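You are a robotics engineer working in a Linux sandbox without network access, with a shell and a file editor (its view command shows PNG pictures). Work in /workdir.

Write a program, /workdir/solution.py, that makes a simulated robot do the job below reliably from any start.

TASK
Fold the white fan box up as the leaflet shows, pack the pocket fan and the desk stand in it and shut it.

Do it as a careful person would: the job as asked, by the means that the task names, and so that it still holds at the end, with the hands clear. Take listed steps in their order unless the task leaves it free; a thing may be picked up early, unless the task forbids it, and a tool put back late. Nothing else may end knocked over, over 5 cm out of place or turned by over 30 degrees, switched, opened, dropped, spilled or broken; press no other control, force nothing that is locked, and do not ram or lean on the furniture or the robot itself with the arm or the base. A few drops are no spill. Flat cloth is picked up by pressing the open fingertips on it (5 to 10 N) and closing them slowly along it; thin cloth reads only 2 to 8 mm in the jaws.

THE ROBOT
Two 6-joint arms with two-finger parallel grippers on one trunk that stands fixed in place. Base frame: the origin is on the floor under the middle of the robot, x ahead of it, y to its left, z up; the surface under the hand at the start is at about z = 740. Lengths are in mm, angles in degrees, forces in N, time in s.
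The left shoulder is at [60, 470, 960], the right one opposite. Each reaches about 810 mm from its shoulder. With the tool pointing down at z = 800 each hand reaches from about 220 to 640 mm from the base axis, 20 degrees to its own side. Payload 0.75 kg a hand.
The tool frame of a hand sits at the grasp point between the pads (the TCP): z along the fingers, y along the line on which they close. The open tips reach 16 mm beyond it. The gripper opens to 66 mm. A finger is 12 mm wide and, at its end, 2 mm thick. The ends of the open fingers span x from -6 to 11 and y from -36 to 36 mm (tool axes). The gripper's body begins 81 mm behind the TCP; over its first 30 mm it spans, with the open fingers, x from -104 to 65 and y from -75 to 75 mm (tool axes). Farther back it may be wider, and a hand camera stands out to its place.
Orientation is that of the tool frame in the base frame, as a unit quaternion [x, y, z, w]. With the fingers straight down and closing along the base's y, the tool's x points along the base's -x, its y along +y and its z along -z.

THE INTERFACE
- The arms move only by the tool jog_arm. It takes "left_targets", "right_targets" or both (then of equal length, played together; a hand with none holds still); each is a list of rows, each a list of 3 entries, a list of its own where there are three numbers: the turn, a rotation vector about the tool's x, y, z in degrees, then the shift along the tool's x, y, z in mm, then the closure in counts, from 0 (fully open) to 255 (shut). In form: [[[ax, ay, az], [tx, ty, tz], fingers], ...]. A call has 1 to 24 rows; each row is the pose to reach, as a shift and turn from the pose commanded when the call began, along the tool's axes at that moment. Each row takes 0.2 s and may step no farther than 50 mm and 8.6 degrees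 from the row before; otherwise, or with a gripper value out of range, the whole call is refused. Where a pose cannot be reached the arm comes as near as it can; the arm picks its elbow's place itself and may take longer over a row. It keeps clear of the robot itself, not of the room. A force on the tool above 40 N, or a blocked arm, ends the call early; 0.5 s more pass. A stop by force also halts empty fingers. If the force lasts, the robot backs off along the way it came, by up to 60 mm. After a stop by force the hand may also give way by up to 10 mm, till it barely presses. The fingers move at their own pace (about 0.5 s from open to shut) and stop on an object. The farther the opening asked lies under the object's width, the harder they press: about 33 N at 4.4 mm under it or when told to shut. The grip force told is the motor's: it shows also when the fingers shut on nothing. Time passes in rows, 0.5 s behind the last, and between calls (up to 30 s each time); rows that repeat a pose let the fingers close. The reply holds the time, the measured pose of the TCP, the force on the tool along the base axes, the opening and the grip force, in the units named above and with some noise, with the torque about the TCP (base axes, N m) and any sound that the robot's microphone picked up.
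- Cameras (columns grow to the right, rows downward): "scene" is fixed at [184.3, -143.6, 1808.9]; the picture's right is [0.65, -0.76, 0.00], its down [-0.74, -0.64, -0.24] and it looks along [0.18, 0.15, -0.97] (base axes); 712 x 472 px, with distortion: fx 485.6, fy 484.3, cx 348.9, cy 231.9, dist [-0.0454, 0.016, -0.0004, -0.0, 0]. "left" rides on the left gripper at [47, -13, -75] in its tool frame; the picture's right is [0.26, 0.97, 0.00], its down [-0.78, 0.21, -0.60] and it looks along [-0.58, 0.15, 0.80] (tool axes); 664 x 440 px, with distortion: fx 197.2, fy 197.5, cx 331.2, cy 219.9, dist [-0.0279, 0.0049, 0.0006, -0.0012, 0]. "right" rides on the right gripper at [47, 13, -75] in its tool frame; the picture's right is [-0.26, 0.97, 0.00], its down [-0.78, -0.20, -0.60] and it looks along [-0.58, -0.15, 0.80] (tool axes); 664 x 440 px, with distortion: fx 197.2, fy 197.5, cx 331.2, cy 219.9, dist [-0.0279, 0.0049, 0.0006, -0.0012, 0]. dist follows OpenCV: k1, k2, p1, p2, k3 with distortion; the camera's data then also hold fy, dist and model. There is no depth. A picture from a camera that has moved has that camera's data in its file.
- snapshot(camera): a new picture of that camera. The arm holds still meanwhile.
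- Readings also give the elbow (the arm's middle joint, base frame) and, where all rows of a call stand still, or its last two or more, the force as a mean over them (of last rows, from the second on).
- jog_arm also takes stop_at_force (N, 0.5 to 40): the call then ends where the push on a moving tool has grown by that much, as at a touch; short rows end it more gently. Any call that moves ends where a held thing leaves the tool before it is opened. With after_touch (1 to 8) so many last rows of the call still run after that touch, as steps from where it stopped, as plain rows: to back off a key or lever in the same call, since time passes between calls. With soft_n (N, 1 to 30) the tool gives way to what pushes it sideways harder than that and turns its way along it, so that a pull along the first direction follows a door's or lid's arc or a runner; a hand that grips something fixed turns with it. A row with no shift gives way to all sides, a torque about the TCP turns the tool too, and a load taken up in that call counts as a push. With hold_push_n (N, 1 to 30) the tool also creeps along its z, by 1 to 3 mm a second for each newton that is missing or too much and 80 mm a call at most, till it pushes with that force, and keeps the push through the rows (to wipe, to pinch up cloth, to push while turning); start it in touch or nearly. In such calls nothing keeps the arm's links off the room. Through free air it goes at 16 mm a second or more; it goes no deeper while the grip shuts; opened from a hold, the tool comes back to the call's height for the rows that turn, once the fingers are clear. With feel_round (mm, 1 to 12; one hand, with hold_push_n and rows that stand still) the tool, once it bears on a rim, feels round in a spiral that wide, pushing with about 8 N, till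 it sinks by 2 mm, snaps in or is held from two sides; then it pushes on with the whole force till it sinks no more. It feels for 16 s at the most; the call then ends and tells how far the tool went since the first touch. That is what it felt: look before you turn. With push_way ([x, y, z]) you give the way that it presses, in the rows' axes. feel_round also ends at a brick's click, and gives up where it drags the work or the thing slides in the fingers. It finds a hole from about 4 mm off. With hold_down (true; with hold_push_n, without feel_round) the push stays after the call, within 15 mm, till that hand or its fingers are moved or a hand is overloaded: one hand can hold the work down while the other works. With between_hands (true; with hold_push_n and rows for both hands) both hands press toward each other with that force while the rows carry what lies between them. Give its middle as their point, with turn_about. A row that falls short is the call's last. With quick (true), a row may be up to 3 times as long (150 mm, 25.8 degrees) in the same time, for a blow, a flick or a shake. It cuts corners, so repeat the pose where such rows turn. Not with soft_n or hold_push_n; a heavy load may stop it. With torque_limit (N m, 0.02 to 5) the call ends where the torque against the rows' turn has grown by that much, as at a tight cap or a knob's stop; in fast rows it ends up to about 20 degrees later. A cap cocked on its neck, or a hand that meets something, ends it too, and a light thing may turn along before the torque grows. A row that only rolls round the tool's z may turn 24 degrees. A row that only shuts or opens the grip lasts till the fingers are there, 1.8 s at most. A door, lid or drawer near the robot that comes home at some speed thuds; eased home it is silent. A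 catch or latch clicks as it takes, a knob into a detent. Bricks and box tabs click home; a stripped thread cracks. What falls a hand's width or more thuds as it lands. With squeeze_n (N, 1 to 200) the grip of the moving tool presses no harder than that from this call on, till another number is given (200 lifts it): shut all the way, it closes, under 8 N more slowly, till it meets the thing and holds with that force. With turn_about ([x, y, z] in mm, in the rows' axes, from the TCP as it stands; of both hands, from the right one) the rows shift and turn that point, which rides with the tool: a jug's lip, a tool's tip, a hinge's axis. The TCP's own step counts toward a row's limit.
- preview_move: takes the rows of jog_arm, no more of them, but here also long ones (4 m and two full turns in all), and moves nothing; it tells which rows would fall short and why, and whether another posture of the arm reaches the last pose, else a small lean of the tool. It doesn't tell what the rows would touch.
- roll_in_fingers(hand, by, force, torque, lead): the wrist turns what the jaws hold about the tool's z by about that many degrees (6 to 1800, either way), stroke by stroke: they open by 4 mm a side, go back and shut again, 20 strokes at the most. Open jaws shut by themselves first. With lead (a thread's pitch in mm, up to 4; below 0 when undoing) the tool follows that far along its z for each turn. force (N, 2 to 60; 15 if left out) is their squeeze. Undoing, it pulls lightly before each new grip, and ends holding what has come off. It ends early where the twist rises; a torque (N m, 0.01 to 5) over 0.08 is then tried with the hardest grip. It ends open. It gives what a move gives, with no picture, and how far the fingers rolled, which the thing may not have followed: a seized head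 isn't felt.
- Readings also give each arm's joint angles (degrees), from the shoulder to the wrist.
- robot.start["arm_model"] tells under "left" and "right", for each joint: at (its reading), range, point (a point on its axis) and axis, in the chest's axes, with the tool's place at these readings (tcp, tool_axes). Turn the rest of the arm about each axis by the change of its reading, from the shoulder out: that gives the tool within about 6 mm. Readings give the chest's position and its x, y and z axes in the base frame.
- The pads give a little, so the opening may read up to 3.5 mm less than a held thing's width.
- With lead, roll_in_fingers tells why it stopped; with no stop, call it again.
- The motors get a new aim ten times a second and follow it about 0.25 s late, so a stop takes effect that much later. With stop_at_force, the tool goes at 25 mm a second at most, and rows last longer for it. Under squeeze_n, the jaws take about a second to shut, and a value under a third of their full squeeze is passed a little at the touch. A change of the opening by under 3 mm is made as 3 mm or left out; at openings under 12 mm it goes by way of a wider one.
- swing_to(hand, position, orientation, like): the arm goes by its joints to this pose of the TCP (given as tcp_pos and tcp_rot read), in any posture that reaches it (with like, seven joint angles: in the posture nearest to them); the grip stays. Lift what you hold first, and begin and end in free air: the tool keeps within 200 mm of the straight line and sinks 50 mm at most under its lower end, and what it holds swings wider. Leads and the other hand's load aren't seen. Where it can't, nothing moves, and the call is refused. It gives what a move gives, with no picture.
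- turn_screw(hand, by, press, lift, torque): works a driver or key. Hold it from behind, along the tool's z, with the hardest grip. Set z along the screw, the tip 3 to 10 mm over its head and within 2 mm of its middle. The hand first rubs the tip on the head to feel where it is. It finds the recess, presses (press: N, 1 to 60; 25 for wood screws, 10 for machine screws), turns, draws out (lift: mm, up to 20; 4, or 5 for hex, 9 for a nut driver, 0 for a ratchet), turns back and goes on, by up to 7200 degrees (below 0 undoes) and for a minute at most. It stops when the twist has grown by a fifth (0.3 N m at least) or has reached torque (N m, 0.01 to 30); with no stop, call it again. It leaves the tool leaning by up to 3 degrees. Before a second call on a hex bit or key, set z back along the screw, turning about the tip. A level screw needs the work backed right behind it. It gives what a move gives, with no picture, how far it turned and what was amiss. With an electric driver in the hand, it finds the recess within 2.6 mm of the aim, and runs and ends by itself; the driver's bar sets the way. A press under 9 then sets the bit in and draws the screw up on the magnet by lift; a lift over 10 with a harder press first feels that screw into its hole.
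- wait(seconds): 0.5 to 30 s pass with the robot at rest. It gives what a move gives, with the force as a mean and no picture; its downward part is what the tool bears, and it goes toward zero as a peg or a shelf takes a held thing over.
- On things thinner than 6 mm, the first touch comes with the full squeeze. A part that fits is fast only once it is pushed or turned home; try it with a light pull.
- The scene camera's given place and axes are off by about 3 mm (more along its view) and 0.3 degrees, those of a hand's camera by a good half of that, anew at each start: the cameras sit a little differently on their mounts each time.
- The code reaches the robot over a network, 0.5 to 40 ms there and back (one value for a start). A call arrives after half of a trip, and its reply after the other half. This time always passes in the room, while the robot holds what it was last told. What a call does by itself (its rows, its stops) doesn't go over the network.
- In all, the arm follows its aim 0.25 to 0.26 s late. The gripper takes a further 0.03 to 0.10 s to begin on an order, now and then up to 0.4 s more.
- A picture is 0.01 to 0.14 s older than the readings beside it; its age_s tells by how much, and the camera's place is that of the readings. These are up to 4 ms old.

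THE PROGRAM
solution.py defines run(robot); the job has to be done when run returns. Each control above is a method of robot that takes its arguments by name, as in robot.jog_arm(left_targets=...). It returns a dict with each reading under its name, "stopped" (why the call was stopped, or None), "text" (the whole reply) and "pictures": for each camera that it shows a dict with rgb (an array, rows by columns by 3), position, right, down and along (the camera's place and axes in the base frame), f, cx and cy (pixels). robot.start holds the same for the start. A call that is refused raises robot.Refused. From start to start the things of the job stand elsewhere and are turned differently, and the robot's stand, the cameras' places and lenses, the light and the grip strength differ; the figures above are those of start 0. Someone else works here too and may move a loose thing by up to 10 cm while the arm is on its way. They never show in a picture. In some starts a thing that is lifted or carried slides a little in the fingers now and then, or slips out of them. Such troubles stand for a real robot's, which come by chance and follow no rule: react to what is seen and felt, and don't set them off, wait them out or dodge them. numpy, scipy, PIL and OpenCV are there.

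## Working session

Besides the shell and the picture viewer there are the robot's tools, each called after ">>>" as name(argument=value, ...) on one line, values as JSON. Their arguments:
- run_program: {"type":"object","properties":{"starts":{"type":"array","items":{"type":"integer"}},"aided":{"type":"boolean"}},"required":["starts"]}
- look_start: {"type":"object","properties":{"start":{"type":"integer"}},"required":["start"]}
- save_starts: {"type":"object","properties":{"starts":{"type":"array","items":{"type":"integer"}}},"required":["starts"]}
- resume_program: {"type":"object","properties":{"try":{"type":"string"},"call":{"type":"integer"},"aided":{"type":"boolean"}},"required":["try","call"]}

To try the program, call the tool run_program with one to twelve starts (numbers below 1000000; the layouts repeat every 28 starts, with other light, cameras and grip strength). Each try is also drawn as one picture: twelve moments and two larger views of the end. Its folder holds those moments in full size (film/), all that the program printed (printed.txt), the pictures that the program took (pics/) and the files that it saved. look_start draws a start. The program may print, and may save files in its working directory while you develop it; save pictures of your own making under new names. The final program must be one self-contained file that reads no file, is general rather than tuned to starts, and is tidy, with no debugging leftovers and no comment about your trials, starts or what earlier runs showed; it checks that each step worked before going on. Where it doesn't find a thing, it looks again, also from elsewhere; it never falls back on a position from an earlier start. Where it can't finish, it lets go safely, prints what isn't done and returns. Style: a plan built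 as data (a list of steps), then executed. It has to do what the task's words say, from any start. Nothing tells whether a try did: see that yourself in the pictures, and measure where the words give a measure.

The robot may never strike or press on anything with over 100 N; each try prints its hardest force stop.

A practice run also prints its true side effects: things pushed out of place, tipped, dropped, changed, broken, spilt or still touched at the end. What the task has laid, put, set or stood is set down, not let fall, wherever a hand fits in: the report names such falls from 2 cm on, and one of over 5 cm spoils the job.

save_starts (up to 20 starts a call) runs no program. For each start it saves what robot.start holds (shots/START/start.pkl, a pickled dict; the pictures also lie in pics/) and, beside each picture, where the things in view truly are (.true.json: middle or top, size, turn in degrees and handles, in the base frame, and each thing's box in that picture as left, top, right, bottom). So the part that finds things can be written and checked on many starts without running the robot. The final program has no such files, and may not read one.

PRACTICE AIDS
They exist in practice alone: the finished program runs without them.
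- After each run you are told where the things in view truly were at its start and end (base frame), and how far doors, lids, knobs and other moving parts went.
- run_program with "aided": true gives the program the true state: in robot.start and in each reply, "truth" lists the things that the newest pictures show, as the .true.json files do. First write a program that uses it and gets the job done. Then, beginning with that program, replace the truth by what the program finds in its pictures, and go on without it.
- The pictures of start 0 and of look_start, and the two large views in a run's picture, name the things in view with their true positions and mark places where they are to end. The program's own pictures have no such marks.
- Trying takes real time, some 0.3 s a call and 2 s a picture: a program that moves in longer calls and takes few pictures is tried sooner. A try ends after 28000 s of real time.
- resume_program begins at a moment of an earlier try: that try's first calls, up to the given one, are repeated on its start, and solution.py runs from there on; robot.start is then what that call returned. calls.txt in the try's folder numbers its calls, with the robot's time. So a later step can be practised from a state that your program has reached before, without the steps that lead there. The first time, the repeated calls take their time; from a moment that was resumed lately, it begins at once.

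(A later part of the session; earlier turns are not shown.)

```bash
cd /workdir && sed -n 300,540p src/p6_*.py; cat src/p7_*.py; cat dev/harness.py
```

```text
    path = lay_inner_over(job, 100)
    job.wait(4)
    job.go(step=10, left=[aim._replace(push=(0, 0, 0)) for aim in path[::-1]])
    job.folds.update(front=50, inner=55)
    job.lift_off('right')


def roll_front(job):
    """Rolls the inner wall down behind the ears, pinches it against the front wall and presses its tabs home."""
    def closing(rim, inner, force):
        (v, z), angle = on_inner(90, rim, inner, 42)
        return on_wall(v, z, force * unit(angle + 75), min(OPEN, 76 - v))

    if job.folds['front'] < 80:
        lay_inner_over(job, 114)
        job.folds['rim'] = 25
        path = [closing(*k) for k in ((13, 120, 6), (13, 132, 7), (18, 136, 12), (30, 132, 16), (42, 128, 19), (52, 125, 21))]
        held = job.aimed('right')
        job.follow(4, left=path, right=[Aim(held, None, np.array([0, -.7 * aim.push[1], -19])) for aim in path])
    else:
        hold(job, 'right', *CREASES['inner'].holder)
        job.go(left=[on_wall(25, 100)])
        job.go(step=10, left=[on_wall(25, 10)])
    job.grip('left', 0, squeeze=28, rest=7)
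    job.arms['left'].aim = job.arms['left'].angles
    job.go(rest=6, squeeze=13, left=[pushing(0, 0, 0)], right=[pushing(0, 0, -10)])
    if not 5 < job.arms['left'].width < 14:
        raise Trouble('the inner wall is not pinched against the front wall')
    job.folds.update(front=90, rim=58, inner=121)
    press_tabs_home(job)


def press_tabs_home(job):
    """With the left hand pinching the rolled wall, presses on its top, at last with both hands."""
    def right_at(z, v=59.5):
        return Aim(pose([-65, v, z], attitude(90, 18, -20)), 0)

    def press(right, left):
        job.go(rest=3, right=[pushing(0, 0, -right)], left=[pushing(0, 0, -left)])

    clicks = job.clicks
    job.lift_off('right', height=80)
    job.go(right=[right_at(95, -10)._replace(width=OPEN)])
    job.glance('right')
    job.go(right=[right_at(80, -10), right_at(76)])
    job.go(step=6, right=[right_at(66), right_at(59)])
    for forces in ((10, 8), (18, 16), (24, 21), (27, 25), (29, 27), (29, 27), (29, 27)):
        if job.clicks == clicks:
            press(*forces)
    if job.clicks == clicks:
        raise Trouble('the tabs did not click home')
    job.fix(front=90, rim=90, inner=90)
    job.go(left=[pushing(0, 0, 0)])
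    job.grip('left', 30)
    job.go(step=12, left=[job.risen('left', 70), Aim(pose([55, RIM_V, 70], attitude(0, 5)), 0)], rest=2)
    job.go(step=5, left=[pose([55, RIM_V, RIM_Z], attitude(0, 5))])
    for forces in ((25, 12), (27, 20)):
        press(*forces)
    job.lift_off(*HANDS)


# ---------------------------------------------------------------- packing

# The hand, where it grips along the thing and how high, the width there, the thing's place in the box,
# and how far the folding needs the table on that hand's side.
Packing = namedtuple('Packing', 'hand grip_at height width u v room')
PACKING = {'fan': Packing('left', 12, 6, 30, 29, -7, 220), 'stand': Packing('right', 0, 5, 46, -86, -1, 290)}


def take(job, name):
    """Grips a thing where it lies; returns the hand's pose in the thing's frame."""
    (hand, grip_at, height, width, *_), arm = PACKING[name], job.arms[PACKING[name].hand]

    def grasp_at(lean):
        return pose([grip_at, 0, height], attitude(facing - job.places[name][2], lean))

    job.locate(name, hand)
    for _ in range(4):
        place = job.places[name]
        facing = wrap(place[2] + 20, 90) - 20 if name == 'fan' else 20
        lean = job.lean_for(hand, 15, lambda lean: [pose([0, 0, z]) @ grasp_at(lean) for z in (0, 110)], level(*place))
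        job.go(np.eye(4), **{hand: [Aim(pose([*(-45 * unit(facing)), 110]) @ level(*place) @ grasp_at(lean), OPEN)]})
        near = place + grid(span(-130, 130, 10), span(-130, 130, 10), THINGS[name].turns)
        score, job.places[name] = find_thing([job.snap(hand)], name, near)
        if score < .5:
            raise Trouble(f'the {name} is no longer where it was')
        if np.abs(job.places[name] - place)[:2].max() < 12:
            break
    grasp, frame = grasp_at(lean), level(*job.places[name])
    job.go(frame, **{hand: [pose([0, 0, z]) @ grasp for z in (90, 40)]})
    job.go(frame, step=10, **{hand: [grasp]})
    job.grip(hand, 0, squeeze=25, rest=7)
    if abs(arm.width - width + 1.5) > 5:
        raise Trouble(f'the {name} is not between the fingers')
    return grasp


def set_down(job, name, goal):
    """Lowers a held thing till it stands, lets it go and lifts the hand; goal is the hand's pose."""
    hand, width = PACKING[name].hand, PACKING[name].width
    if job.arms[hand].width < width - 8:
        raise Slipped(f'the {name} has slipped out')
    job.go(step=8, **{hand: [pose([0, 0, 1]) @ goal, pushing(0, 0, -4)]})
    job.go(rest=3, squeeze=200, **{hand: [Aim(None, width + 9, (0, 0, 0))]})
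    job.go(step=15, **{hand: [pose([0, 0, 80]) @ goal]})


def make_room(job):
    """Moves the fan and the stand outward if they lie where the blank is to be folded."""
    for name, (hand, *_, room) in PACKING.items():
        if (SIDE[hand] * outline_of(name, job.places[name])[:, 1]).min() < room + (hand == 'left') * place_for(job, FAR)[1]:
            grasp = take(job, name)
            x, _, yaw = job.places[name]
            job.places[name] = np.array([np.clip(x, 330, 480), SIDE[hand] * 390, yaw])
            goal = inv(job.box) @ level(*job.places[name]) @ grasp
            job.go(step=15, **{hand: [job.risen(hand, grasp[2, 3] + 12), pose([0, 0, 12]) @ goal]})
            set_down(job, name, goal)


def pack(job, name):
    hand = PACKING[name].hand
    job.go(np.eye(4), step=45, **{OTHER[hand]: [PARKED[OTHER[hand]]]})
    grasp = take(job, name)
    yaw = 180 * (grasp[0, 0] > 0) if name == 'fan' else -place_of(grasp)[2] + 180
    goal = level(PACKING[name].u, PACKING[name].v, yaw, CARD) @ grasp
    job.go(step=15, **{hand: [job.risen(hand, 85)]})
    job.go(step=20, **{hand: [pose([0, 0, 75]) @ goal]})
    job.glance(hand)
    set_down(job, name, goal)


def pack_fan(job):
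    pack(job, 'fan')
    views = job.survey()
    near = place_of(job.box) + grid(span(-100, 100, 10), span(-100, 100, 10), THINGS['fan'].turns)
    score, place = find_thing(views, 'fan', near)
    u, v, _ = apply(inv(job.box), outline_of('fan', place)).T
    if score < .5 or u.min() < -60 or u.max() > 116 or v.min() < -58 or v.max() > 44:
        raise Trouble('the fan does not lie in its place in the box')


# ---------------------------------------------------------------- shutting

def on_lid(back, lid, r, depth):
    """(v, z) of the point r along the lid from its crease and depth toward its inside, and that inward way."""
    inward = unit(90 - back - lid)
    return (-64.1, HALF) + 52.9 * unit(180 - back) + r * unit(180 - back - lid) + depth * inward, inward


def hold_rim(job):
    hold(job, 'left', -10, RIM_V + 3, lean=50, force=20, width=30, height=RIM_Z - 1)
    job.go(left=[pushing(0, -2, -20)])


def raise_back(job, peak=65):
    """Takes the near wing and lifts the lid by it, so that the back wall stays bent a little."""
    def at(back, depth=15, width=None, force=0):
        point, inward = on_lid(back, 0, 46 + (depth - 15) * min(1, 55 / depth) - 3, depth)
        lean = min(job.folds['near wing'], 102) - 90
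        R = turn([-back, 0, 0]) @ turn([0, lean, 0]) @ attitude(90, 35)
        return Aim(pose([-122 + depth * np.tan(np.radians(lean)), *point], R), width, (0, *(force * inward)))

    hold_rim(job)
    back = job.folds['back']
    job.go(right=[at(back, 110, OPEN)])
    job.glance('right')
    job.go(right=[at(back, 55, 28)])
    job.go(step=8, right=[at(back, 15)])
    job.grip('right', 0, squeeze=25, rest=5)
    job.go(step=8, swing=4, rest=2, right=[at(a, force=2.5) for a in span(back + 5, peak + 5 * job.attempt, 5)])
    job.wait(8)
    job.go(step=10, right=[at(a) for a in np.linspace(peak, .55 * peak, 4)])
    job.grip('right', 28)
    job.go(step=15, right=[at(.55 * peak, 55), at(.55 * peak, 90)])
    job.folds['back'] = 25
    job.go(step=12, left=[pushing(0, 0, 0), job.risen('left', 120)])


def behind_lid(back, lid, push=(0, 0), lean=55):
    """The right hand's fingertips on the outside of the lid; under its end while it is still low."""
    R = attitude(90, lean)
    if back + lid < 58:
        point = on_lid(back, lid, 119.6, -HALF)[0] + 30 * unit(lean - 103) + 9.4 * R[1:, 0]
    else:
        r = np.interp(back + lid, [58, 90], [82, 55])
        point = on_lid(back, lid, r, -HALF - TIP_HALF * abs(unit(180 - back - lid - lean)[1]))[0]
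    return Aim(pose([-10, *point], R), 40, np.r_[0, push])


def before_flap(opening, flap, force=0, off=0, lean=45):
    """The left hand's fingertips on the flap of a lid that stands open by an angle."""
    way = opening - flap
    out = HALF + 1 + off + TIP_HALF * abs(unit(way + lean)[1])
    point = on_lid(90, 90 - opening, 118.2, 0)[0] + 30 * unit(way) + out * unit(way + 90)
    return Aim(pose([-10, *point], attitude(-90, lean)), 40, np.array([0, -force, -1]))


def tip_lid_over(job, opening):
    """Pushes the back wall up and the lid over, till a push from above keeps it so without the left hand."""
    back, lid = job.folds['back'], job.folds['lid']
    hold_rim(job)
    start = behind_lid(back, lid).pose
    job.go(right=[Aim(pose([0, v, z]) @ start, 40) for v, z in ((-70, max(180 - start[2, 3], 0)), (-70, 0), (-12, 0))])
    job.go(step=10, right=[behind_lid(a, lid, 2.5 * unit(90 - a - lid)) for a in np.linspace(back, 90, 9)])
    job.follow(5, 8, right=[behind_lid(90, a, 6 * unit(-a)) for a in np.linspace(max(lid, 8), 90 - opening, 6)])
    job.go(rest=1, left=[pushing(0, 0, -18)], right=[pushing(0, 1.5, -7)])


def tuck_flap(job, opening):
    """Bends the flap in with the left hand and lowers the lid till the flap is behind the front wall."""
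    def left_at(v, z):
        return pose([-10, v, z], attitude(-90, 50))

    flap = job.folds['flap']
    job.go(step=12, left=[pushing(0, 0, -force) for force in (12, 7, 3, 0)] + [
        left_at(75, 68), left_at(105, 95), left_at(105, 135), before_flap(opening, flap, off=18)])
    [job.snap(c) for c in ('scene','left','right')]
    stages = [(opening, bent) for bent in (flap, 70, 82, 94, 104, 112)] + [(32, 114), (28, 113), (24, 111), (20, 109), (16, 107)]
    forces = [np.clip(6 * (bent - flap), 0, 280) / 28 * unit(bent - opening)[1] for opening, bent in stages]
    job.follow(np.array([0, 7, 0]), left=[before_flap(*stage, force) for stage, force in zip(stages, forces)],
               right=[behind_lid(90, 90 - stage[0], (1.5 + .8 * force, -5 - .3 * force)) for stage, force in zip(stages, forces)])
    [job.snap(c) for c in ('scene','left','right')]
    job.go(step=5, left=[pushing(0, 0, 0), left_at(75, 70), left_at(110, 100)], right=[pushing(0, 0, -5)])


def shut_lid(job, opening=36):
    if job.folds['back'] + job.folds['lid'] < 150:
        tip_lid_over(job, opening)
        tuck_flap(job, opening)
    else:
        job.go(right=[behind_lid(90, 50)])
    job.go(step=4, right=[behind_lid(90, 92, (0, -7), 45)])
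    job.go(rest=3, right=[pushing(0, 0, -15)])
    job.lift_off('right', height=150)
    job.folds.update(back=89, lid=93)
    job.wait(5)
# ---------------------------------------------------------------- the plan

# wanted: the least angle that each hinge is to keep; a step is tried again till they do, and may at last miss by slack.
Step = namedtuple('Step', 'what action station wanted slack', defaults=(None, {}, 0))


def hinge_step(what, action, station, name, least, slack, **options):
    return Step(what.format(name), partial(action, name=name, **options), station, {name: least}, slack)


PLAN = [
    Step('find the blank, the fan and the stand', get_bearings),
    Step('make room for the blank', make_room),
    hinge_step('fold the {} up', fold_panel, FAR, 'far side', 85, 4),
    hinge_step('fold the {} up', fold_panel, NEAR, 'near side', 85, 4),
    *[hinge_step('fold the {} in', fold_ear, MIDDLE, name, 78, 6, peak=150) for name in EARS[:2]],
    *[hinge_step('fold the {} in', fold_ear, MIDDLE, name, 85, 5, peak=159) for name in EARS[2:]],
    *[hinge_step('square the {}', square_side, FRONT, name, 84, 3) for name in ('far side', 'near side')],
    hinge_step('lift the {} wall', fold_panel, FRONT, 'inner', 22, 4),
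    Step('fold the front wall up', raise_front, FRONT, {'front': 35}, 5),
    Step('crease the inner wall', crease_inner, FRONT, {'front': 35, 'inner': 46}, 6),
    Step('roll the inner wall over till its tabs click', roll_front, FRONT, {'front': 85, 'rim': 85, 'inner': 85}),
    hinge_step('fold the {} in', fold_panel, FRONT, 'far wing', 89, 3),
    hinge_step('fold the {} in', fold_panel, TURNED, 'near wing', 89, 3),
    hinge_step('crease the {}', fold_panel, FREE, 'flap', 46, 6),
    Step('pack the fan', pack_fan, FREE),
    Step('pack the stand', partial(pack, name='stand')),
    Step('lift the back wall', raise_back, FREE, {'back': 16}, 4),
    Step('shut the lid', shut_lid, FREE, {'back': 80, 'lid': 84})]
TRIES = 4


def let_go(job):
    """Takes the load off both hands, opens them, draws them back and parks them."""
    def relax(hand):
        return [pushing(0, 0, 0)] + [Aim(width=min(job.arms[hand].width + 15, OPEN))] * 3

    def draw_back(hand):
        return [job.aimed(hand) @ pose([0, 0, -np.clip(130 - job.aimed(hand)[2, 3], 0, 80)])]

    for path in (relax, draw_back, lambda hand: [job.risen(hand, 170)]):
        for hands in (HANDS, HANDS[:1], HANDS[1:]):
            with suppress(Trouble):
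                job.go(step=12, squeeze=200, **{hand: path(hand) for hand in hands})
                if hands == HANDS:
                    break
    for hand in HANDS:
        with suppress(Trouble):
            job.swing(hand, PARKED[hand])


def as_wanted(job, step, slack=0):
    return all(job.folds[name] >= least - slack for name, least in step.wanted.items())


def carry_out(job, step):
    """Does a step and looks at the outcome, again if need be; returns what is amiss in the end."""
    amiss, behind = None, 270 if any(BLANK.hangs_on(name, 'back') for name in step.wanted) else 110
    for job.attempt in range(TRIES):
        try:
            if amiss and job.calibrated:
                job.survey(step.wanted, behind=behind)
            if step.wanted and as_wanted(job, step):
                return None
            if step.station:
                bring_to(job, step.station)
            step.action(job)
            job.survey(step.wanted, behind=behind)
            if as_wanted(job, step, step.slack * (job.attempt > 1)):
                return None
            amiss = ', '.join(f'the {name} stands at {job.folds[name]:.0f} degrees' for name in step.wanted)
        except Trouble as trouble:
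            amiss = str(trouble)
            let_go(job)
    return amiss


def run(robot):
    job = Job(robot)
    for number, step in enumerate(PLAN):
        amiss = carry_out(job, step)
        if amiss:
            print(f'Could not {step.what}: {amiss}.')
            print('Not done: ' + '; '.join(later.what for later in PLAN[number:]) + '.')
            break
    else:
        print('The box is folded, packed and shut.')
    let_go(job)
"""Dev wrapper: runs src/p*.py with logging, saved states and pictures."""
import sys,os,traceback;sys.path.insert(0,'/workdir/dev')
from newlib import *
class Proxy:
    def __init__(s,robot,n=0):
        s.robot=robot;s.start=robot.start;s.Refused=robot.Refused;s.n=n;s.out=open('out.txt','a',buffering=1);s.job=None;s.truth={};s.seen={};s.log=[];s.tags=[]
        s.note(robot.start)
    def say(s,*a):print(s.n,*a,file=s.out)
    def note(s,r):
        for t in r.get('truth') or []:s.truth[t['name']]=t
    def __getattr__(s,k):
        def f(**a):
            try:r=getattr(s.robot,k)(**a)
            except s.Refused as e:s.say('!! refused',k,str(e)[:200]);raise
            s.n+=1;s.note(r);s.last=r
            for l in r['text'].split('\n'):
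                if not l.startswith(('left_','right_','time','chest','left joints','right joints','taken','stops so')) and l.strip():s.say('>>',l[:200])
            return r
        return f
    def tline(s):
        tr=list(s.truth.values());o=[];b=s.truth.get('white fan box')
        if not b:return ''
        o.append('| %d,%d,%d,%d'%(*b['centre'],truth_of(tr,'white fan box')[2])+(f" tilt{b['tilt']}" if b['tilt'] else ''))
        for n,a in truth_folds(tr).items():
            if abs(a-s.seen.get(n,0))>=1.5:o.append(f'{short(n)}={a:.0f}');s.seen[n]=a
        for n in('pocket fan','desk stand'):
            if n in s.truth:
                c=np.array(s.truth[n]['centre'])
                if np.abs(c-s.seen.get(n,0)).max()>3:o.append(f"{n.split()[1]}@{c.astype(int)}{s.truth[n]['yaw']:.0f}"+(f" tilt{s.truth[n]['tilt']}" if s.truth[n]['tilt'] else ''));s.seen[n]=c
        return ' '.join(o)
def instrument(m,P):
    f=lambda x,p=0:','.join(f'{v:.{p}f}' for v in x)
    def where():
        st=[x for x in traceback.extract_stack() if '/src/p' in x.filename and x.filename.split('/')[-1][1] in '567' and x.name not in('go','press','<lambda>','<listcomp>')]
        return f'{st[-1].name}:{st[-1].lineno}' if st else ''
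    call=m.Hands.call
    def call2(s,control,**a):
        r=call(s,control,**a)
        if control!='snapshot':
            I=m.inv(s.box);hs=[h for h in m.HANDS if h+'_targets' in a or a.get('hand')==h]
            P.say('.',where(),*[f"{h[0]}:{f((I@s.arms[h].tip())[:3,3],1)} e{f(-I[:3,:3]@s.arms[h].lag(),1)} w{s.arms[h].width:.0f} p{f(I[:3,:3]@s.arms[h].push)} F{f(I[:3,:3]@r[h+'_ft_force'])}" for h in hs],P.tline())
        return r
    m.Hands.call=call2
    snap=m.Job.snap
    def snap2(s,c):
        v=snap(s,c);p=dict(v.picture);p['rgb']=cv2.imencode('.png',p['rgb'])[1]
        os.makedirs('shots',exist_ok=True)
        pickle.dump(dict(n=P.n,cam=c,pic=p,eye=v.eye,cast=np.median(s.casts[c],0),box=s.box,folds=dict(s.folds),truth=list(P.truth.values()),where=where(),angles={h:a.angles for h,a in s.arms.items()},places=dict(s.places)),open(f'shots/{P.n:04d}.pkl','wb'))
        return v
    m.Job.snap=snap2
    def fits(name):
        g=getattr(m,name)
        def h(*a,**k):
            r=g(*a,**k);P.fit=r;return r
        setattr(m,name,h)
    fits('fit_card')
    def wrap(name):
        g=getattr(m.Job,name)
        def h(s,*a,**k):
            B=s.box
            try:return g(s,*a,**k)
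            finally:
                tr=list(P.truth.values());tb=truth_of(tr,'white fan box');tf=truth_folds(tr);ch=list(a[0]) if name=='survey' and a else []
                P.say(name,a[0] if name!='survey' else '',f(m.place_of(s.box),1),'d',f(m.place_of(m.inv(B)@s.box),1),f'n{P.fit.found} s{P.fit.share:.2f}','err '+f(m.place_of(s.box)-tb,1) if tb is not None else '',
                      *([f"{short(n)}{'*'*(n in ch)}={v:.0f}"+(f'/{tf[n]:.0f}' if n in tf else '') for n,v in s.folds.items() if n in ch or abs(v-tf.get(n,v))>3] if name=='survey' else []))
        setattr(m.Job,name,h)
    wrap('survey');wrap('glance')
    ft=m.find_thing
    def ft2(v,n,p):
        r=ft(v,n,p);t=truth_of(list(P.truth.values()),{'fan':'pocket fan','stand':'desk stand'}[n]);P.say('find',n,len(v),f'{r[0]:.2f}',f(r[1]),'' if t is None else 'true '+f(t));return r
    m.find_thing=ft2
    cal=m.Job.calibrate
    def cal2(s,x):
        r=cal(s,x);P.say('cal',r,*[f(a.offsets,1) for a in s.arms.values()]);return r
    m.Job.calibrate=cal2
    ti=m.Trouble.__init__
    def ti2(s,*a):
        ti(s,*a)
        if not any(x.name=='reaches' for x in traceback.extract_stack()):P.say('!! trouble',where(),*a)
    m.Trouble.__init__=ti2
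def main(robot,resume=None,first=0,last=99,exp=None):
    m=load();n=0
    os.system('cat /workdir/src/p*.py > program.py')
    if resume:
        here=os.path.basename(os.getcwd());k=here.split('_start')[-1] if '_start' in here else ''
        fs=[f for r in resume.split() for f in glob.glob(f'/workdir/runs/{r}*/state{first}.pkl')]
        sts=[pickle.load(open(f,'rb')) for f in fs]
        near=lambda st:sum(np.abs(st['job']['arms'][h].angles-np.array(robot.start[h+'_joint angles'])[m.JOINTS]).sum() for h in m.HANDS)
        st=min(sts,key=near);n=st['n'];assert near(st)<3,near(st)
    P=Proxy(robot,n);instrument(m,P)
    if resume:job=m.Job.__new__(m.Job);job.__dict__.update(st['job']);job.robot=P;job.__dict__.setdefault('seen',dict(job.folds));P.truth={**st['truth'],**P.truth}
    else:job=m.Job(P)
    def keep(k):pickle.dump(dict(n=P.n,truth=P.truth,job={a:b for a,b in job.__dict__.items() if a!='robot'}),open(f'state{k}.pkl','wb'))
    try:
        if exp:return exp(m,job,P)
        for k,step in list(enumerate(m.PLAN))[first:last+1]:
            keep(k);P.say(f'== {k} {step.what}');amiss=m.carry_out(job,step)
            if amiss:P.say('!! FAILED',amiss);break
        else:keep(k+1);P.say('== DONE')
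        if last==99:m.let_go(job)
    except Exception:P.say('!! CRASH',traceback.format_exc()[-900:])
```

```bash
cd /workdir && grep -n "def on_lid" -A95 dev/src_085/p6_handling.py | sed -n 30,100p; grep -n "def follow" -A10 dev/src_085/p4_arms.py; cat dev/w dev/v; ls runs | tail -20
```

```text
445-    job.go(step=15, right=[at(.55 * peak, 55), at(.55 * peak, 90)])
446-    job.folds['back'] = 25
447-    job.go(step=12, left=[pushing(0, 0, 0), job.risen('left', 120)])
448-
449-
450-def behind_lid(back, lid, r, push=(0, 0), lean=55):
451-    """The right hand's fingertips on the outside of the lid; under its end while it is still low."""
452-    R = attitude(90, lean)
453-    if back + lid < 58:
454-        point = on_lid(back, lid, 119.6, -HALF)[0] + 30 * unit(lean - 103) + 9.4 * R[1:, 0]
455-    else:
456-        point = on_lid(back, lid, r, -HALF - TIP_HALF * abs(unit(180 - back - lid - lean)[1]))[0]
457-    return Aim(pose([-10, *point], R), 40, np.r_[0, push])
458-
459-
460-def before_flap(opening, flap, force=0, off=0, lean=45):
461-    """The left hand's fingertips on the flap of a lid that stands open by an angle."""
462-    way = opening - flap
463-    out = HALF + 1 + off + TIP_HALF * abs(unit(way + lean)[1])
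464-    point = on_lid(90, 90 - opening, 118.2, 0)[0] + 30 * unit(way) + out * unit(way + 90)
465-    return Aim(pose([-10, *point], attitude(-90, lean)), 40, np.array([0, -force, 0]))
466-
467-
468-def shut_lid(job):
469-    """Pushes the back wall up and the lid over, bends the flap in behind the front wall and presses the lid down."""
470-    def left_at(v, z):
471-        return pose([-10, v, z], attitude(-90, 50))
472-
473-    back, lid, flap = (job.folds[name] for name in ('back', 'lid', 'flap'))
474-    hold_rim(job)
475-    start = behind_lid(back, lid, 82).pose
476-    job.go(right=[Aim(pose([0, v, z]) @ start, 40) for v, z in ((-70, 150), (-70, 0), (-12, 0))])
477-    job.go(step=10, right=[behind_lid(a, lid, np.interp(a + lid, [58, 90], [82, 55]), (2, 0)) for a in np.linspace(back, 90, 9)])
478-    job.go(step=8, right=[behind_lid(90, a, 55, 4.3 * unit(-a)) for a in np.linspace(max(lid, 8), 50, 6)])
479-    job.go(step=12, left=[pushing(0, 0, 0), left_at(75, 68), left_at(105, 95), left_at(105, 140), before_flap(40, flap, off=18)])
480-    stages = [(40, flap), (40, 70), (40, 82), (40, 94), (39, 104), (38, 112), (36, 114), (32, 114), (28, 113), (24, 111),
481-              (20, 109), (16, 107)]
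482-    forces = [np.clip(6 * (bent - flap), 0, 260) / 28 * unit(bent - opening)[1] for opening, bent in stages]
483-    job.follow(7, left=[before_flap(*stage, force) for stage, force in zip(stages, forces)],
484-               right=[behind_lid(90, 90 - stage[0], 55, (1.5 + .7 * force, -3.5)) for stage, force in zip(stages, forces)])
485-    job.go(step=5, left=[pushing(0, 0, 0), left_at(75, 70), left_at(110, 100)], right=[pushing(0, 0, -5)])
486-    job.go(step=4, right=[behind_lid(90, 92, 55, (0, -8), 45)])
487-    job.go(rest=3, right=[pushing(0, 0, -18)])
488-    job.lift_off('right', height=150)
489-    job.folds.update(back=89, lid=93, flap=86)
490-    job.wait(5)
491-
492-
205:    def follow(self, most, step=5, **paths):
206-        """Goes through aims one at a time and adds up to most N to their pushes against the lag."""
207-        trims = {hand: np.zeros(3) for hand in paths}
208-        for aims in zip(*paths.values()):
209-            self.go(step=step, **{hand: [aim._replace(push=aim.push + trims[hand])] for hand, aim in zip(paths, aims)})
210-            for hand in paths:
211-                trims[hand] = np.clip(trims[hand] + .3 * self.arms[hand].lag() @ self.box[:3, :3], -most, most)
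212-
213-    def press_on(self, hand, most, tries=4):
214-        """Pushes harder the way the hand is pushing, with most N at most, till it has got to its aim."""
215-        arm = self.arms[hand]
#!/bin/bash
# dev/w RUN FROM TO : compact call lines
cd /workdir; dev/v $1 $2 $3 | grep -v ">> [^s]" | sed -E 's/ (fan|stand)@\[[^]]*\][-0-9]*( tilt[0-9]+)?//g; s/ \. / /; s/\| ([0-9]+),([-0-9]+),74[12],/|\1,\2,/' | cut -c1-${W:-170}
#!/bin/bash
# dev/v [RUNPREFIX] [FROM TO] : summary lines, or all lines of calls FROM..TO
cd /workdir
if [ -z "$1" -o "$1" = - ]; then p=$(ls -d runs/*_start* | tail -1 | cut -d/ -f2 | cut -d_ -f1); else p=$1; fi
for d in runs/$p*; do echo "## $d"
if [ -n "$2" ]; then awk -v a=$2 -v b=$3 '$1>=a && $1<=b' $d/out.txt | cut -c1-230
else grep -v ' \. ' $d/out.txt | grep -Ev "${X:-^[0-9]+ (glance|find)}" | sed -E 's/survey  [-0-9.,]+ d [-0-9.,]+ /sv /' | cut -c1-200; fi; done
079_start22
079_start3
079_start5
080_start21
081_start21
082_start21
083_start21
084_start21
085_start16
085_start22
085_start3
085_start5
086_start3
087_start0
087_start1
087_start16
087_start22
087_start5
088_start3
089_start22
```

```bash
cd /workdir && W=210 dev/w 088 745 800; W=210 dev/w 089 740 790
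```

```text
## runs/088_start3
751 == 20 shut the lid
752 hold:9 l:-10.4,62.1,168.8 e-0.5,1.5,0.1 w66 p0,0,0 F1,0,3 |389,28,6 inner=85 back=28 rim=94 Ffe=90 front=90 Fbe=87 Fw=102 flap=52 Fs=90 Nfe=90 Nw=94 Ns=90 Nbe=86
753 glance left 397.4,27.9,6.2 d 1.8,3.3,0.2 n113 s0.57 err 8.4,-0.1,0.2
754 hold:11 l:-11.0,60.5,84.1 e-1.0,-0.1,0.4 w30 p0,0,0 F0,-0,2 |389,28,6
755 hold:12 l:-9.1,61.8,57.7 e0.9,1.2,-1.1 w30 p0,0,-20 F0,1,23 |389,28,6
756 hold_rim:451 l:-9.0,61.7,57.6 e1.0,1.2,-1.1 w30 p0,-2,-20 F-1,4,23 |389,28,6
757 tip_lid_over:502 r:-12.3,-214.2,50.6 e-2.3,-0.7,-2.1 w40 p0,0,0 F-5,-2,3 |389,28,6
758 tip_lid_over:503 r:-8.0,-66.4,109.2 e2.0,-1.2,-0.2 w40 p-0,2,-0 F-7,-5,3 |389,28,6 back=89 lid=6 Fbe=90 Nbe=90
759 tip_lid_over:504 r:-9.5,-60.3,109.8 e0.5,-0.2,0.5 w40 p-0,6,-1 F-5,-7,3 |389,28,6 lid=9
760 tip_lid_over:504 r:-7.0,-53.8,105.2 e3.0,-3.2,-2.5 w40 p-0,6,-2 F-6,-8,4 | 389,28,743,6 tilt1 lid=15
761 tip_lid_over:504 r:-7.3,-44.5,103.5 e2.8,-2.9,-1.0 w40 p-1,6,-2 F-5,-8,4 | 389,28,743,6 tilt1 lid=24
762 tip_lid_over:504 r:-7.5,-36.6,99.0 e2.5,-3.3,-0.8 w40 p-2,7,-3 F-6,-8,4 | 389,28,743,6 tilt1 lid=33
763 tip_lid_over:504 r:-7.3,-31.9,93.3 e2.7,-4.9,-1.6 w40 p-3,7,-3 F-4,-8,5 |389,28,6 lid=42
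764 tip_lid_over:504 r:-7.7,-25.7,86.6 e2.4,-4.3,-2.4 w40 p-3,8,-3 F-4,-8,5 |389,28,6 lid=53
765 tip_lid_over:505 l:-8.4,61.7,57.7 e1.6,1.1,-1.0 w30 p0,0,-18 F-2,2,22 r:-8.0,-24.8,84.2 e2.0,-3.5,-4.8 w40 p-0,2,-7 F-2,-2,6 |389,28,6 lid=56
766 tuck_flap:514 l:-9.8,67.7,138.1 e0.2,1.4,-0.4 w40 p0,0,-1 F-5,5,2 |389,28,6
770 tuck_flap:519 l:-9.5,61.7,121.9 e0.5,-0.2,0.9 w40 p0,0,-1 F-3,3,3 r:-8.4,-24.4,83.5 e1.7,-3.0,-5.6 w40 p-0,2,-5 F-6,-4,5 |389,28,6
771 tuck_flap:519 l:-9.5,57.9,112.6 e0.5,-0.4,2.8 w40 p0,-2,-1 F-4,5,3 r:-8.8,-23.9,83.4 e1.2,-2.5,-5.6 w40 p-0,4,-6 F-5,-5,4 |389,29,6 flap=55
772 tuck_flap:519 l:-8.2,53.8,107.4 e1.8,-0.4,3.5 w40 p0,-5,-1 F-4,9,4 r:-8.8,-23.7,83.1 e1.2,-2.3,-5.9 w40 p-0,7,-6 F-3,-6,5 |389,29,6 lid=58 flap=68
773 tuck_flap:519 l:-8.0,50.4,104.4 e2.0,-0.1,4.2 w41 p0,-8,-1 F-6,11,5 r:-8.7,-23.5,82.9 e1.3,-2.1,-6.1 w40 p-0,10,-7 F-3,-8,5 |389,29,6 flap=77
774 tuck_flap:519 l:-6.5,48.3,101.8 e3.5,1.5,4.2 w41 p0,-9,-1 F-6,13,5 r:-7.5,-24.3,82.7 e2.5,-2.9,-6.3 w40 p-0,12,-8 F-2,-9,7 |390,29,6 lid=62 flap=79
775 tuck_flap:519 l:-5.6,46.4,98.9 e4.5,2.8,3.0 w40 p0,-10,-1 F-7,15,4 r:-6.4,-25.6,82.2 e3.6,-4.2,-6.8 w40 p-0,13,-8 F-5,-12,8 |391,28,6 back=85 lid=66 flap=80
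776 tuck_flap:519 l:-4.6,46.1,92.9 e5.3,0.4,4.9 w40 p0,-11,-1 F-1,9,6 r:-5.7,-25.2,80.7 e4.3,-6.0,-5.6 w40 p-0,15,-8 F-5,-12,7 |392,27,6 lid=69 flap=85
777 tuck_flap:519 l:-4.7,47.6,86.0 e5.3,-0.9,5.6 w40 p0,-11,-1 F2,8,3 r:-7.0,-20.4,80.1 e3.1,-3.1,-3.3 w40 p-0,16,-8 F-4,-11,7 |393,24,7 lid=73 flap=77
778 tuck_flap:519 l:-5.3,48.5,78.3 e4.7,-2.7,5.6 w40 p0,-11,-1 F1,2,4 r:-11.7,-13.8,77.4 e-1.6,1.7,-2.9 w40 p-0,16,-8 F-5,-7,5 |392,21,7 lid=77 flap=64
779 tuck_flap:519 l:-9.2,47.0,72.1 e0.8,-6.4,7.2 w40 p0,-10,-1 F2,1,4 r:-20.5,-5.8,72.2 e-10.5,8.1,-5.0 w40 p-0,16,-8 F-4,-6,4 |390,19,6 back=89 lid=81 flap=56
780 tuck_flap:519 l:-9.8,47.7,66.0 e0.2,-7.3,9.2 w40 p0,-8,-1 F-1,1,7 r:-23.7,-1.6,68.2 e-13.7,10.9,-5.6 w40 p-0,14,-8 F-6,-6,4 |390,19,6 lid=85 flap=47
784 tuck_flap:522 l:-10.6,108.7,103.1 e-0.5,-1.3,3.1 w40 p0,0,0 F4,-4,-6 r:-10.8,-13.8,65.9 e-0.8,-1.3,-7.9 w40 p0,0,-5 F-0,-1,2 |390,19,6
785 shut_lid:531 r:-6.0,-10.4,62.3 e4.0,-1.5,4.8 w40 p0,0,-7 F-7,-8,16 |390,20,6 back=90 lid=86 flap=26
786 shut_lid:532 r:-6.3,-10.4,61.4 e3.7,-1.5,4.0 w40 p0,0,-15 F-7,-8,22 |390,20,6 flap=19
787 shut_lid:533 r:-10.0,-9.3,152.1 e-0.0,-0.3,2.1 w40 p0,0,0 F-0,-0,-4 |389,28,6 back=70 lid=56 flap=38
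788 shut_lid:535 |389,28,6 back=69
789 survey:83 l:0.7,109.6,172.4 e0.6,-0.3,2.3 w66 p0,0,0 F-5,3,-1 r:-0.8,-269.2,171.1 e-0.8,0.8,1.1 w66 p0,0,0 F8,3,-2 |390,28,6 back=47 lid=50 flap=41
792 survey  397.0,25.0,5.9 d -0.8,-2.8,-0.2 n229 s0.35 err 7.0,-3.0,-0.1 rim=90/94 inner=90/85 back*=47/47 lid*=51/50 Ffe=84/90 Fw=107/102 Nfe=82/90 Nbe=82/87 Nw=91/94
793 survey:83 l:0.4,110.8,171.8 e0.4,0.8,1.8 w66 p0,0,0 F-4,6,0 r:-1.2,-268.5,170.7 e-1.2,1.5,0.7 w66 p0,0,0 F10,2,-1 |390,28,6 Fbe=87 Nbe=87
796 survey  396.6,25.3,5.9 d -0.4,0.4,0.0 n56 s0.08 err 6.6,-2.7,-0.1 rim=90/94 inner=90/85 back*=47/47 lid*=51/50 Ffe=84/90 Fw=109/102 Nfe=82/90 Nbe=82/87 Nw=91/94
797 hold:9 l:-10.9,59.9,168.8 e-1.0,-0.7,-0.0 w66 p0,0,0 F-0,-0,4 |390,28,6
798 glance left 398.6,28.3,5.2 d 2.3,2.7,-0.7 n67 s0.54 err 8.6,0.3,-0.8
799 hold:11 l:-10.6,59.6,83.3 e-0.6,-1.0,-0.4 w30 p0,0,0 F1,-2,2 |390,28,6
800 hold:12 l:-10.2,61.8,57.6 e-0.2,1.2,-1.1 w30 p0,0,-20 F-5,3,22 |390,28,6
## runs/089_start22
742 == 20 shut the lid
743 hold:9 l:-11.3,60.9,167.3 e-1.3,0.3,-1.5 w66 p0,0,0 F1,-1,2 |406,24,10 Nw=99 back=27 Nbe=90 flap=44 Ns=90 Nfe=90 Fw=100 inner=90 rim=90 Fbe=93 front=90 Ffe=90 Fs=90
744 glance left 404.8,27.7,10.3 d 1.8,2.4,-0.0 n145 s0.71 err -1.2,3.7,0.3
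745 hold:11 l:-10.3,61.1,84.1 e-0.3,0.5,0.4 w30 p0,0,0 F0,-0,2 |406,24,10
746 hold:12 l:-8.0,61.8,57.2 e2.0,1.2,-1.6 w30 p0,0,-20 F-4,5,23 |406,24,10
747 hold_rim:451 l:-8.0,61.7,57.2 e2.0,1.1,-1.6 w30 p0,-2,-20 F-4,7,22 |406,24,10
748 tip_lid_over:502 r:-12.0,-217.2,47.5 e-2.0,-1.4,-1.0 w40 p0,0,0 F-7,-1,4 |406,24,10
749 tip_lid_over:503 r:-6.7,-68.6,108.6 e3.3,-1.9,-0.8 w40 p-0,2,-0 F-7,-6,2 |406,24,10 lid=6 back=87
750 tip_lid_over:504 r:-8.4,-59.2,109.8 e1.6,0.8,0.5 w40 p-0,6,-1 F-7,-6,2 |406,24,10 lid=9 back=90
751 tip_lid_over:504 r:-5.7,-54.2,106.4 e4.3,-3.6,-1.3 w40 p-0,5,-2 F-7,-7,3 |406,24,10 lid=14
752 tip_lid_over:504 r:-6.6,-44.7,101.8 e3.4,-3.1,-2.7 w40 p-2,6,-2 F-6,-8,4 |406,24,10 lid=24 Nbe=92
753 tip_lid_over:504 r:-6.9,-36.9,97.6 e3.1,-3.7,-2.3 w40 p-3,7,-2 F-5,-7,4 |406,24,10 lid=33
754 tip_lid_over:504 r:-6.9,-30.5,93.1 e3.2,-3.6,-1.8 w40 p-4,7,-2 F-6,-8,4 |406,24,10 lid=42
755 tip_lid_over:504 r:-7.4,-24.8,87.3 e2.6,-3.4,-1.7 w40 p-5,7,-3 F-6,-6,4 |406,24,10 lid=52
756 tip_lid_over:505 l:-7.8,60.9,57.3 e2.2,0.3,-1.4 w30 p0,0,-18 F0,2,21 r:-7.8,-23.8,84.4 e2.2,-2.4,-4.7 w40 p-0,2,-7 F-2,-3,7 |406,24,10 lid=56
757 tuck_flap:514 l:-9.3,63.5,143.7 e0.7,-0.7,0.2 w40 p0,0,-1 F-4,5,2 |406,23,10
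761 tuck_flap:519 l:-12.1,62.9,123.7 e-2.1,0.9,-1.9 w40 p0,0,-1 F1,1,2 r:-8.4,-23.6,83.1 e1.6,-2.2,-5.9 w40 p-0,2,-5 F-2,-3,4 |406,24,10
762 tuck_flap:519 l:-9.7,55.6,113.3 e0.2,-2.7,3.6 w40 p0,-4,-1 F-4,7,4 r:-9.2,-22.7,82.9 e0.9,-1.3,-6.1 w40 p-0,5,-6 F-1,-3,3 |406,24,10 lid=58 flap=50
763 tuck_flap:519 l:-7.6,50.5,109.7 e2.4,-3.7,5.8 w40 p0,-5,-1 F-3,6,3 r:-10.4,-21.6,82.0 e-0.4,-0.2,-7.1 w40 p-0,7,-7 F-5,-4,4 |406,24,10 lid=61 flap=54
764 tuck_flap:519 l:-7.7,46.7,105.6 e2.3,-3.7,5.4 w40 p0,-7,-1 F-3,7,5 r:-13.2,-18.8,81.5 e-3.1,2.6,-7.6 w40 p-0,9,-8 F-3,-5,3 |406,24,10 lid=66 back=88
765 tuck_flap:519 l:-7.3,42.7,102.6 e2.7,-4.1,5.0 w40 p0,-7,-1 F-3,7,5 r:-13.8,-18.0,81.5 e-3.7,3.4,-7.6 w40 p-0,9,-8 F-4,-4,4 |406,23,10 lid=71 back=85
766 tuck_flap:519 l:-6.5,39.3,100.9 e3.6,-4.3,5.1 w40 p0,-6,-1 F-5,6,3 r:-14.5,-17.3,81.2 e-4.5,4.1,-7.9 w40 p-0,9,-8 F-1,-2,2 |407,20,9 flap=51
767 tuck_flap:519 l:-9.8,44.1,88.9 e0.2,-1.6,1.0 w40 p0,-5,-1 F0,1,3 r:-18.1,-14.9,75.6 e-8.0,4.4,-10.7 w40 p-0,8,-8 F-3,-3,2 |406,19,9 lid=76 back=88 flap=47
768 tuck_flap:519 l:-10.4,45.6,82.6 e-0.5,-2.9,2.2 w40 p0,-4,-1 F1,-0,3 r:-18.3,-13.9,72.3 e-8.3,3.3,-11.1 w40 p-0,6,-8 F-6,-3,3 |406,19,9 lid=79
769 tuck_flap:519 l:-11.2,48.4,74.3 e-1.2,-2.9,1.6 w40 p0,-3,-1 F-0,-0,3 r:-17.6,-12.2,68.9 e-7.6,3.3,-11.4 w40 p-0,5,-8 F-7,-4,4 |406,19,9 lid=82
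770 tuck_flap:519 l:-11.5,50.2,66.8 e-1.5,-3.1,1.9 w40 p0,-3,-1 F-1,1,5 r:-18.2,-12.5,64.9 e-8.1,1.4,-12.2 w40 p-0,4,-8 F-6,-4,4 |406,19,9 lid=84 back=90 flap=43
771 tuck_flap:519 l:-11.4,50.6,64.9 e-1.4,-4.4,8.1 w40 p0,-3,-1 F-3,3,10 r:-16.5,-11.3,63.4 e-6.5,1.2,-10.4 w40 p-0,4,-8 F-6,-4,6 |406,19,9 lid=86 flap=33
775 tuck_flap:522 l:-12.1,109.5,100.4 e-2.0,-0.5,0.4 w40 p0,0,0 F4,-5,-5 r:-11.9,-13.5,63.8 e-1.9,-1.0,-10.0 w40 p0,0,-5 F-3,-2,3 |406,19,9 lid=85 flap=36
776 shut_lid:531 r:-4.8,-11.1,62.4 e5.2,-2.2,4.9 w40 p0,0,-7 F-7,-7,18 |406,19,9 flap=27
777 shut_lid:532 r:-4.8,-11.1,62.0 e5.2,-2.1,4.5 w40 p0,0,-15 F-6,-6,23 |406,19,9 lid=86 flap=22
778 shut_lid:533 r:-8.2,-10.0,148.1 e1.8,-1.1,-1.9 w40 p0,0,0 F0,-0,-4 |406,24,10 lid=56 back=71 flap=35
779 shut_lid:535 |406,24,10
780 survey:83 l:0.0,107.7,171.3 e0.0,-2.3,1.3 w66 p0,0,0 F-4,5,-2 r:1.6,-270.4,172.5 e1.6,-0.4,2.5 w66 p0,0,0 F10,1,-2 |406,24,10 lid=51 back=51
783 survey  403.0,24.8,10.9 d -2.3,-2.5,0.5 n29 s0.04 err -3.0,0.8,0.9 back*=56/51 lid*=43/51 flap=42/36 Fbe=93/89 Nfe=86/90 Nbe=95/89
784 survey:83 l:-1.0,109.4,169.6 e-1.0,-0.7,-0.5 w66 p0,0,0 F6,-6,-1 r:0.3,-269.7,170.0 e0.3,0.3,0.0 w66 p0,0,0 F-8,0,-1 |406,24,10 Nbe=89 Fbe=89
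787 survey  402.6,25.4,10.9 d -0.2,0.7,0.0 n362 s0.73 err -3.4,1.4,0.9 back*=55/51 lid*=43/51 flap=42/36 Fbe=93/89 Nfe=86/90 Nbe=96/89
788 hold:9 l:-10.5,60.8,167.3 e-0.5,0.2,-1.4 w66 p0,0,0 F1,-0,3 |406,24,10
789 glance left 404.0,29.0,10.1 d 2.1,3.2,-0.8 n64 s0.53 err -2.0,5.0,0.1
790 hold:11 l:-9.3,60.9,81.8 e0.7,0.3,-1.9 w30 p0,0,0 F1,0,2 |406,24,10
```

```bash
cd /workdir && grep -n "== 19\|== 20\|DONE" runs/084*/out.txt; awk '/== 19/{p=1} p' runs/084_start21/out.txt | grep -v ">> [^s]" | sed -E 's/ (fan|stand)@\[[^]]*\][-0-9]*( tilt[0-9]+)?//g; s/ \. / /' | cut -c1-210 | tail -45
```

```text
193:745 == 19 lift the back wall
212:765 == 20 shut the lid
240:794 == DONE
753 raise_back:428 r:-118.0,-158.9,16.1 e1.3,1.0,-0.6 w28 p0,0,0 F-4,-3,4 | 402,25,741,7
754 raise_back:429 r:-118.5,-157.7,15.6 e0.7,2.3,-1.2 w2 p0,0,0 F-6,-5,6 | 402,25,741,7 Nw=102
755 raise_back:430 r:-117.8,-135.2,69.1 e1.5,-44.5,-25.7 w2 p-0,2,1 F-9,-10,-1 | 404,24,745,7 tilt3 back=28 lid=5
756 raise_back:430 r:-117.6,-92.2,95.7 e1.6,-1.5,1.0 w2 p-0,2,1 F-9,-16,-0 | 404,24,745,7 tilt3 Nbe=88 back=61 lid=1
757 raise_back:431 | 405,24,745,7 tilt3
758 raise_back:432 r:-117.9,-132.1,69.1 e1.3,1.1,-0.5 w2 p0,0,0 F8,8,-5 | 405,23,743,7 tilt1 Nbe=86 back=35
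759 raise_back:433 r:-117.9,-132.2,69.0 e1.3,1.0,-0.6 w28 p0,0,0 F-1,-1,0 | 405,23,742,7 Nw=98 back=28
760 raise_back:434 r:-104.6,-126.1,158.0 e0.8,0.4,0.7 w28 p0,0,0 F-7,-7,-1 | 405,23,742,7
761 raise_back:436 l:-9.7,57.0,121.4 e1.9,-0.6,1.4 w30 p0,0,0 F-1,1,-5 | 405,23,741,7
762 survey:78 l:-0.4,108.6,171.4 e-0.4,-1.3,1.4 w66 p0,0,0 F-1,1,-6 r:0.5,-270.5,168.8 e0.5,-0.5,-1.2 w66 p0,0,0 F1,-0,2 | 405,23,741,7
765 survey  405.4,24.9,7.2 d 0.9,-5.0,-0.1 n634 s0.77 err 0.4,1.9,0.2 inner=90/87 back*=27/28 Ffe=82/90 Nfe=84/90
765 == 20 shut the lid
766 hold:9 l:-7.8,56.5,169.4 e2.1,-2.1,0.6 w66 p0,0,0 F1,-1,3 | 405,23,741,7
767 glance left 405.0,26.3,7.1 d -0.2,1.4,-0.1 n141 s0.70 err -0.0,3.3,0.1
768 hold:11 l:-9.4,57.0,83.1 e0.6,-1.5,-0.6 w30 p0,0,0 F1,-2,3 | 405,23,741,7
769 hold:12 l:-9.0,57.8,57.9 e1.0,-0.8,-0.9 w30 p0,0,-18 F-2,3,21 | 405,23,741,7
770 shut_lid:465 r:-9.2,-212.8,51.3 e0.8,2.0,0.9 w40 p0,0,0 F-6,-2,3 | 405,23,741,7
771 shut_lid:466 r:-7.1,-66.9,111.6 e2.9,0.2,2.2 w40 p0,2,0 F-6,-6,2 | 405,23,742,7 Nbe=90 back=88 lid=6 Fbe=90
772 shut_lid:467 r:-5.1,-26.7,92.8 e4.9,-3.0,1.1 w40 p0,3,-3 F-6,-6,6 | 405,23,741,7 back=90 lid=46
773 shut_lid:468 l:-10.1,60.6,146.6 e-0.1,0.1,-0.3 w40 p0,0,0 F-5,6,1 | 404,26,741,7
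774 shut_lid:472 l:-9.0,57.7,129.7 e1.0,0.8,0.5 w40 p0,0,0 F-1,3,4 r:-6.0,-24.0,92.2 e4.0,-0.3,0.5 w40 p0,2,-4 F-5,-5,5 | 404,26,741,7 flap=58
775 shut_lid:472 l:-8.5,54.7,118.6 e1.5,0.4,0.1 w40 p-0,-2,-0 F-1,4,5 r:-6.2,-23.2,91.2 e3.8,0.5,-0.5 w40 p-1,3,-4 F-2,-3,5 | 404,26,741,7 lid=48 flap=72
776 shut_lid:472 l:-8.3,50.1,113.2 e1.7,-0.4,1.0 w40 p-1,-5,-0 F-5,9,3 r:-6.3,-23.1,91.0 e3.7,0.6,-0.7 w40 p-2,4,-4 F-2,-4,5 | 404,26,741,7 flap=82
777 shut_lid:472 l:-7.7,46.4,110.2 e2.3,-0.2,2.3 w40 p-1,-8,-0 F-5,12,5 r:-6.3,-23.1,90.9 e3.7,0.6,-0.8 w40 p-3,6,-3 F-2,-6,5 | 404,26,741,7 flap=91
778 shut_lid:472 l:-7.7,42.7,106.3 e2.3,-1.5,3.1 w40 p-2,-9,-1 F-6,11,6 r:-6.4,-23.1,90.8 e3.6,-0.0,-0.2 w40 p-5,7,-3 F1,-5,3 | 404,26,741,7 flap=103
779 shut_lid:472 l:-7.8,41.3,100.3 e2.2,-0.7,0.7 w40 p-3,-9,-2 F-3,9,5 r:-6.5,-22.4,90.4 e3.5,0.1,0.0 w40 p-6,7,-3 F-2,-7,5 | 403,26,741,7 lid=50 flap=113
780 shut_lid:472 l:-8.4,40.7,96.9 e1.6,-2.1,1.4 w40 p-3,-9,-2 F2,4,4 r:-6.6,-22.3,90.2 e3.4,-0.9,1.1 w40 p-7,7,-3 F-2,-8,7 | 403,26,741,7 flap=116
781 shut_lid:472 l:-11.5,42.3,86.9 e-1.6,-3.4,-1.1 w40 p-4,-8,-3 F2,3,4 r:-8.2,-19.5,87.8 e1.8,-0.3,1.5 w40 p-7,8,-3 F-3,-8,7 | 402,26,741,7 lid=54 flap=120
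782 shut_lid:472 l:-13.1,44.9,78.7 e-3.2,-3.6,-1.7 w40 p-3,-7,-2 F1,2,4 r:-10.0,-16.4,84.8 e0.1,0.8,1.5 w41 p-7,8,-4 F-3,-8,7 | 400,26,741,7 lid=59 flap=122
783 shut_lid:472 l:-10.6,48.8,71.5 e-0.6,-2.4,-1.2 w40 p-2,-6,-2 F1,2,2 r:-11.5,-13.5,81.0 e-1.5,2.0,0.7 w41 p-7,8,-4 F-3,-7,6 | 399,26,741,7 lid=64 flap=119
784 shut_lid:472 l:-10.9,51.3,64.8 e-0.9,-2.1,-0.0 w40 p-2,-5,-2 F2,3,3 r:-12.5,-11.8,77.5 e-2.5,2.1,0.4 w41 p-7,7,-4 F-2,-6,7 | 398,26,741,7 lid=69 flap=117
785 shut_lid:472 l:-10.7,53.6,57.3 e-0.7,-1.4,0.5 w40 p-2,-5,-2 F1,2,2 r:-12.4,-10.4,73.9 e-2.4,2.1,0.1 w40 p-6,6,-5 F-3,-7,6 | 398,26,741,7 lid=74 flap=114
786 shut_lid:474 l:-6.1,107.9,104.3 e3.9,-2.1,4.3 w40 p0,0,0 F5,-6,-6 r:-11.7,-10.1,72.3 e-1.7,2.4,-1.5 w40 p0,0,-5 F-4,-3,5 | 399,27,741,7 back=89 lid=76 flap=98
787 shut_lid:475 r:-11.4,-6.7,56.2 e-1.4,2.2,-1.2 w40 p0,0,-8 F-5,-3,9 | 399,27,741,7 lid=95 flap=84
788 shut_lid:476 r:-12.2,-4.3,55.9 e-2.2,4.7,-1.5 w40 p0,0,-18 F1,2,21 | 399,27,741,7
789 shut_lid:477 r:-12.3,-5.6,150.0 e-2.3,3.4,-0.0 w40 p0,0,0 F-0,1,-5 | 399,27,741,7
790 shut_lid:479 | 399,27,741,7
791 survey:78 l:0.3,109.6,169.2 e0.3,-0.4,-0.8 w66 p0,0,0 F-6,4,-1 r:4.0,-272.0,173.9 e4.0,-2.0,3.9 w66 p0,0,0 F8,1,-2 | 399,27,741,7
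794 survey  398.9,30.5,7.2 d -5.5,5.0,0.2 n469 s0.81 err -0.1,3.5,0.2 inner=90/87 back*=85/88 lid*=92/95 Ffe=82/90 Nfe=84/90 Nbe=86/90
794 == DONE
795 let_go:51 l:6.5,104.1,169.5 e0.7,-0.9,-0.5 w66 p0,0,0 F-5,4,-1 r:7.6,-277.4,174.1 e3.0,-2.4,4.1 w66 p0,0,0 F7,2,-2 | 399,27,741,7
796 let_go:51 l:6.6,104.1,169.6 e0.8,-0.9,-0.4 w66 p0,0,0 F-5,5,-0 r:7.5,-277.5,174.3 e2.9,-2.5,4.3 w66 p0,0,0 F7,2,-3 | 399,27,741,7
797 let_go:51 l:6.6,104.0,169.7 e0.7,-1.0,-0.3 w66 p0,0,0 F-4,4,-1 r:7.4,-277.5,174.3 e2.8,-2.5,4.3 w66 p0,0,0 F6,1,-2 | 399,27,741,7
798 let_go:56 l:-41.3,375.6,227.0 e-47.1,270.6,57.0 w66 p0,0,0 F5,-3,1 | 399,27,741,7
799 let_go:56 r:-142.6,-415.2,226.7 e-147.2,-140.2,56.7 w66 p0,0,0 F6,1,1 | 399,27,741,7
```

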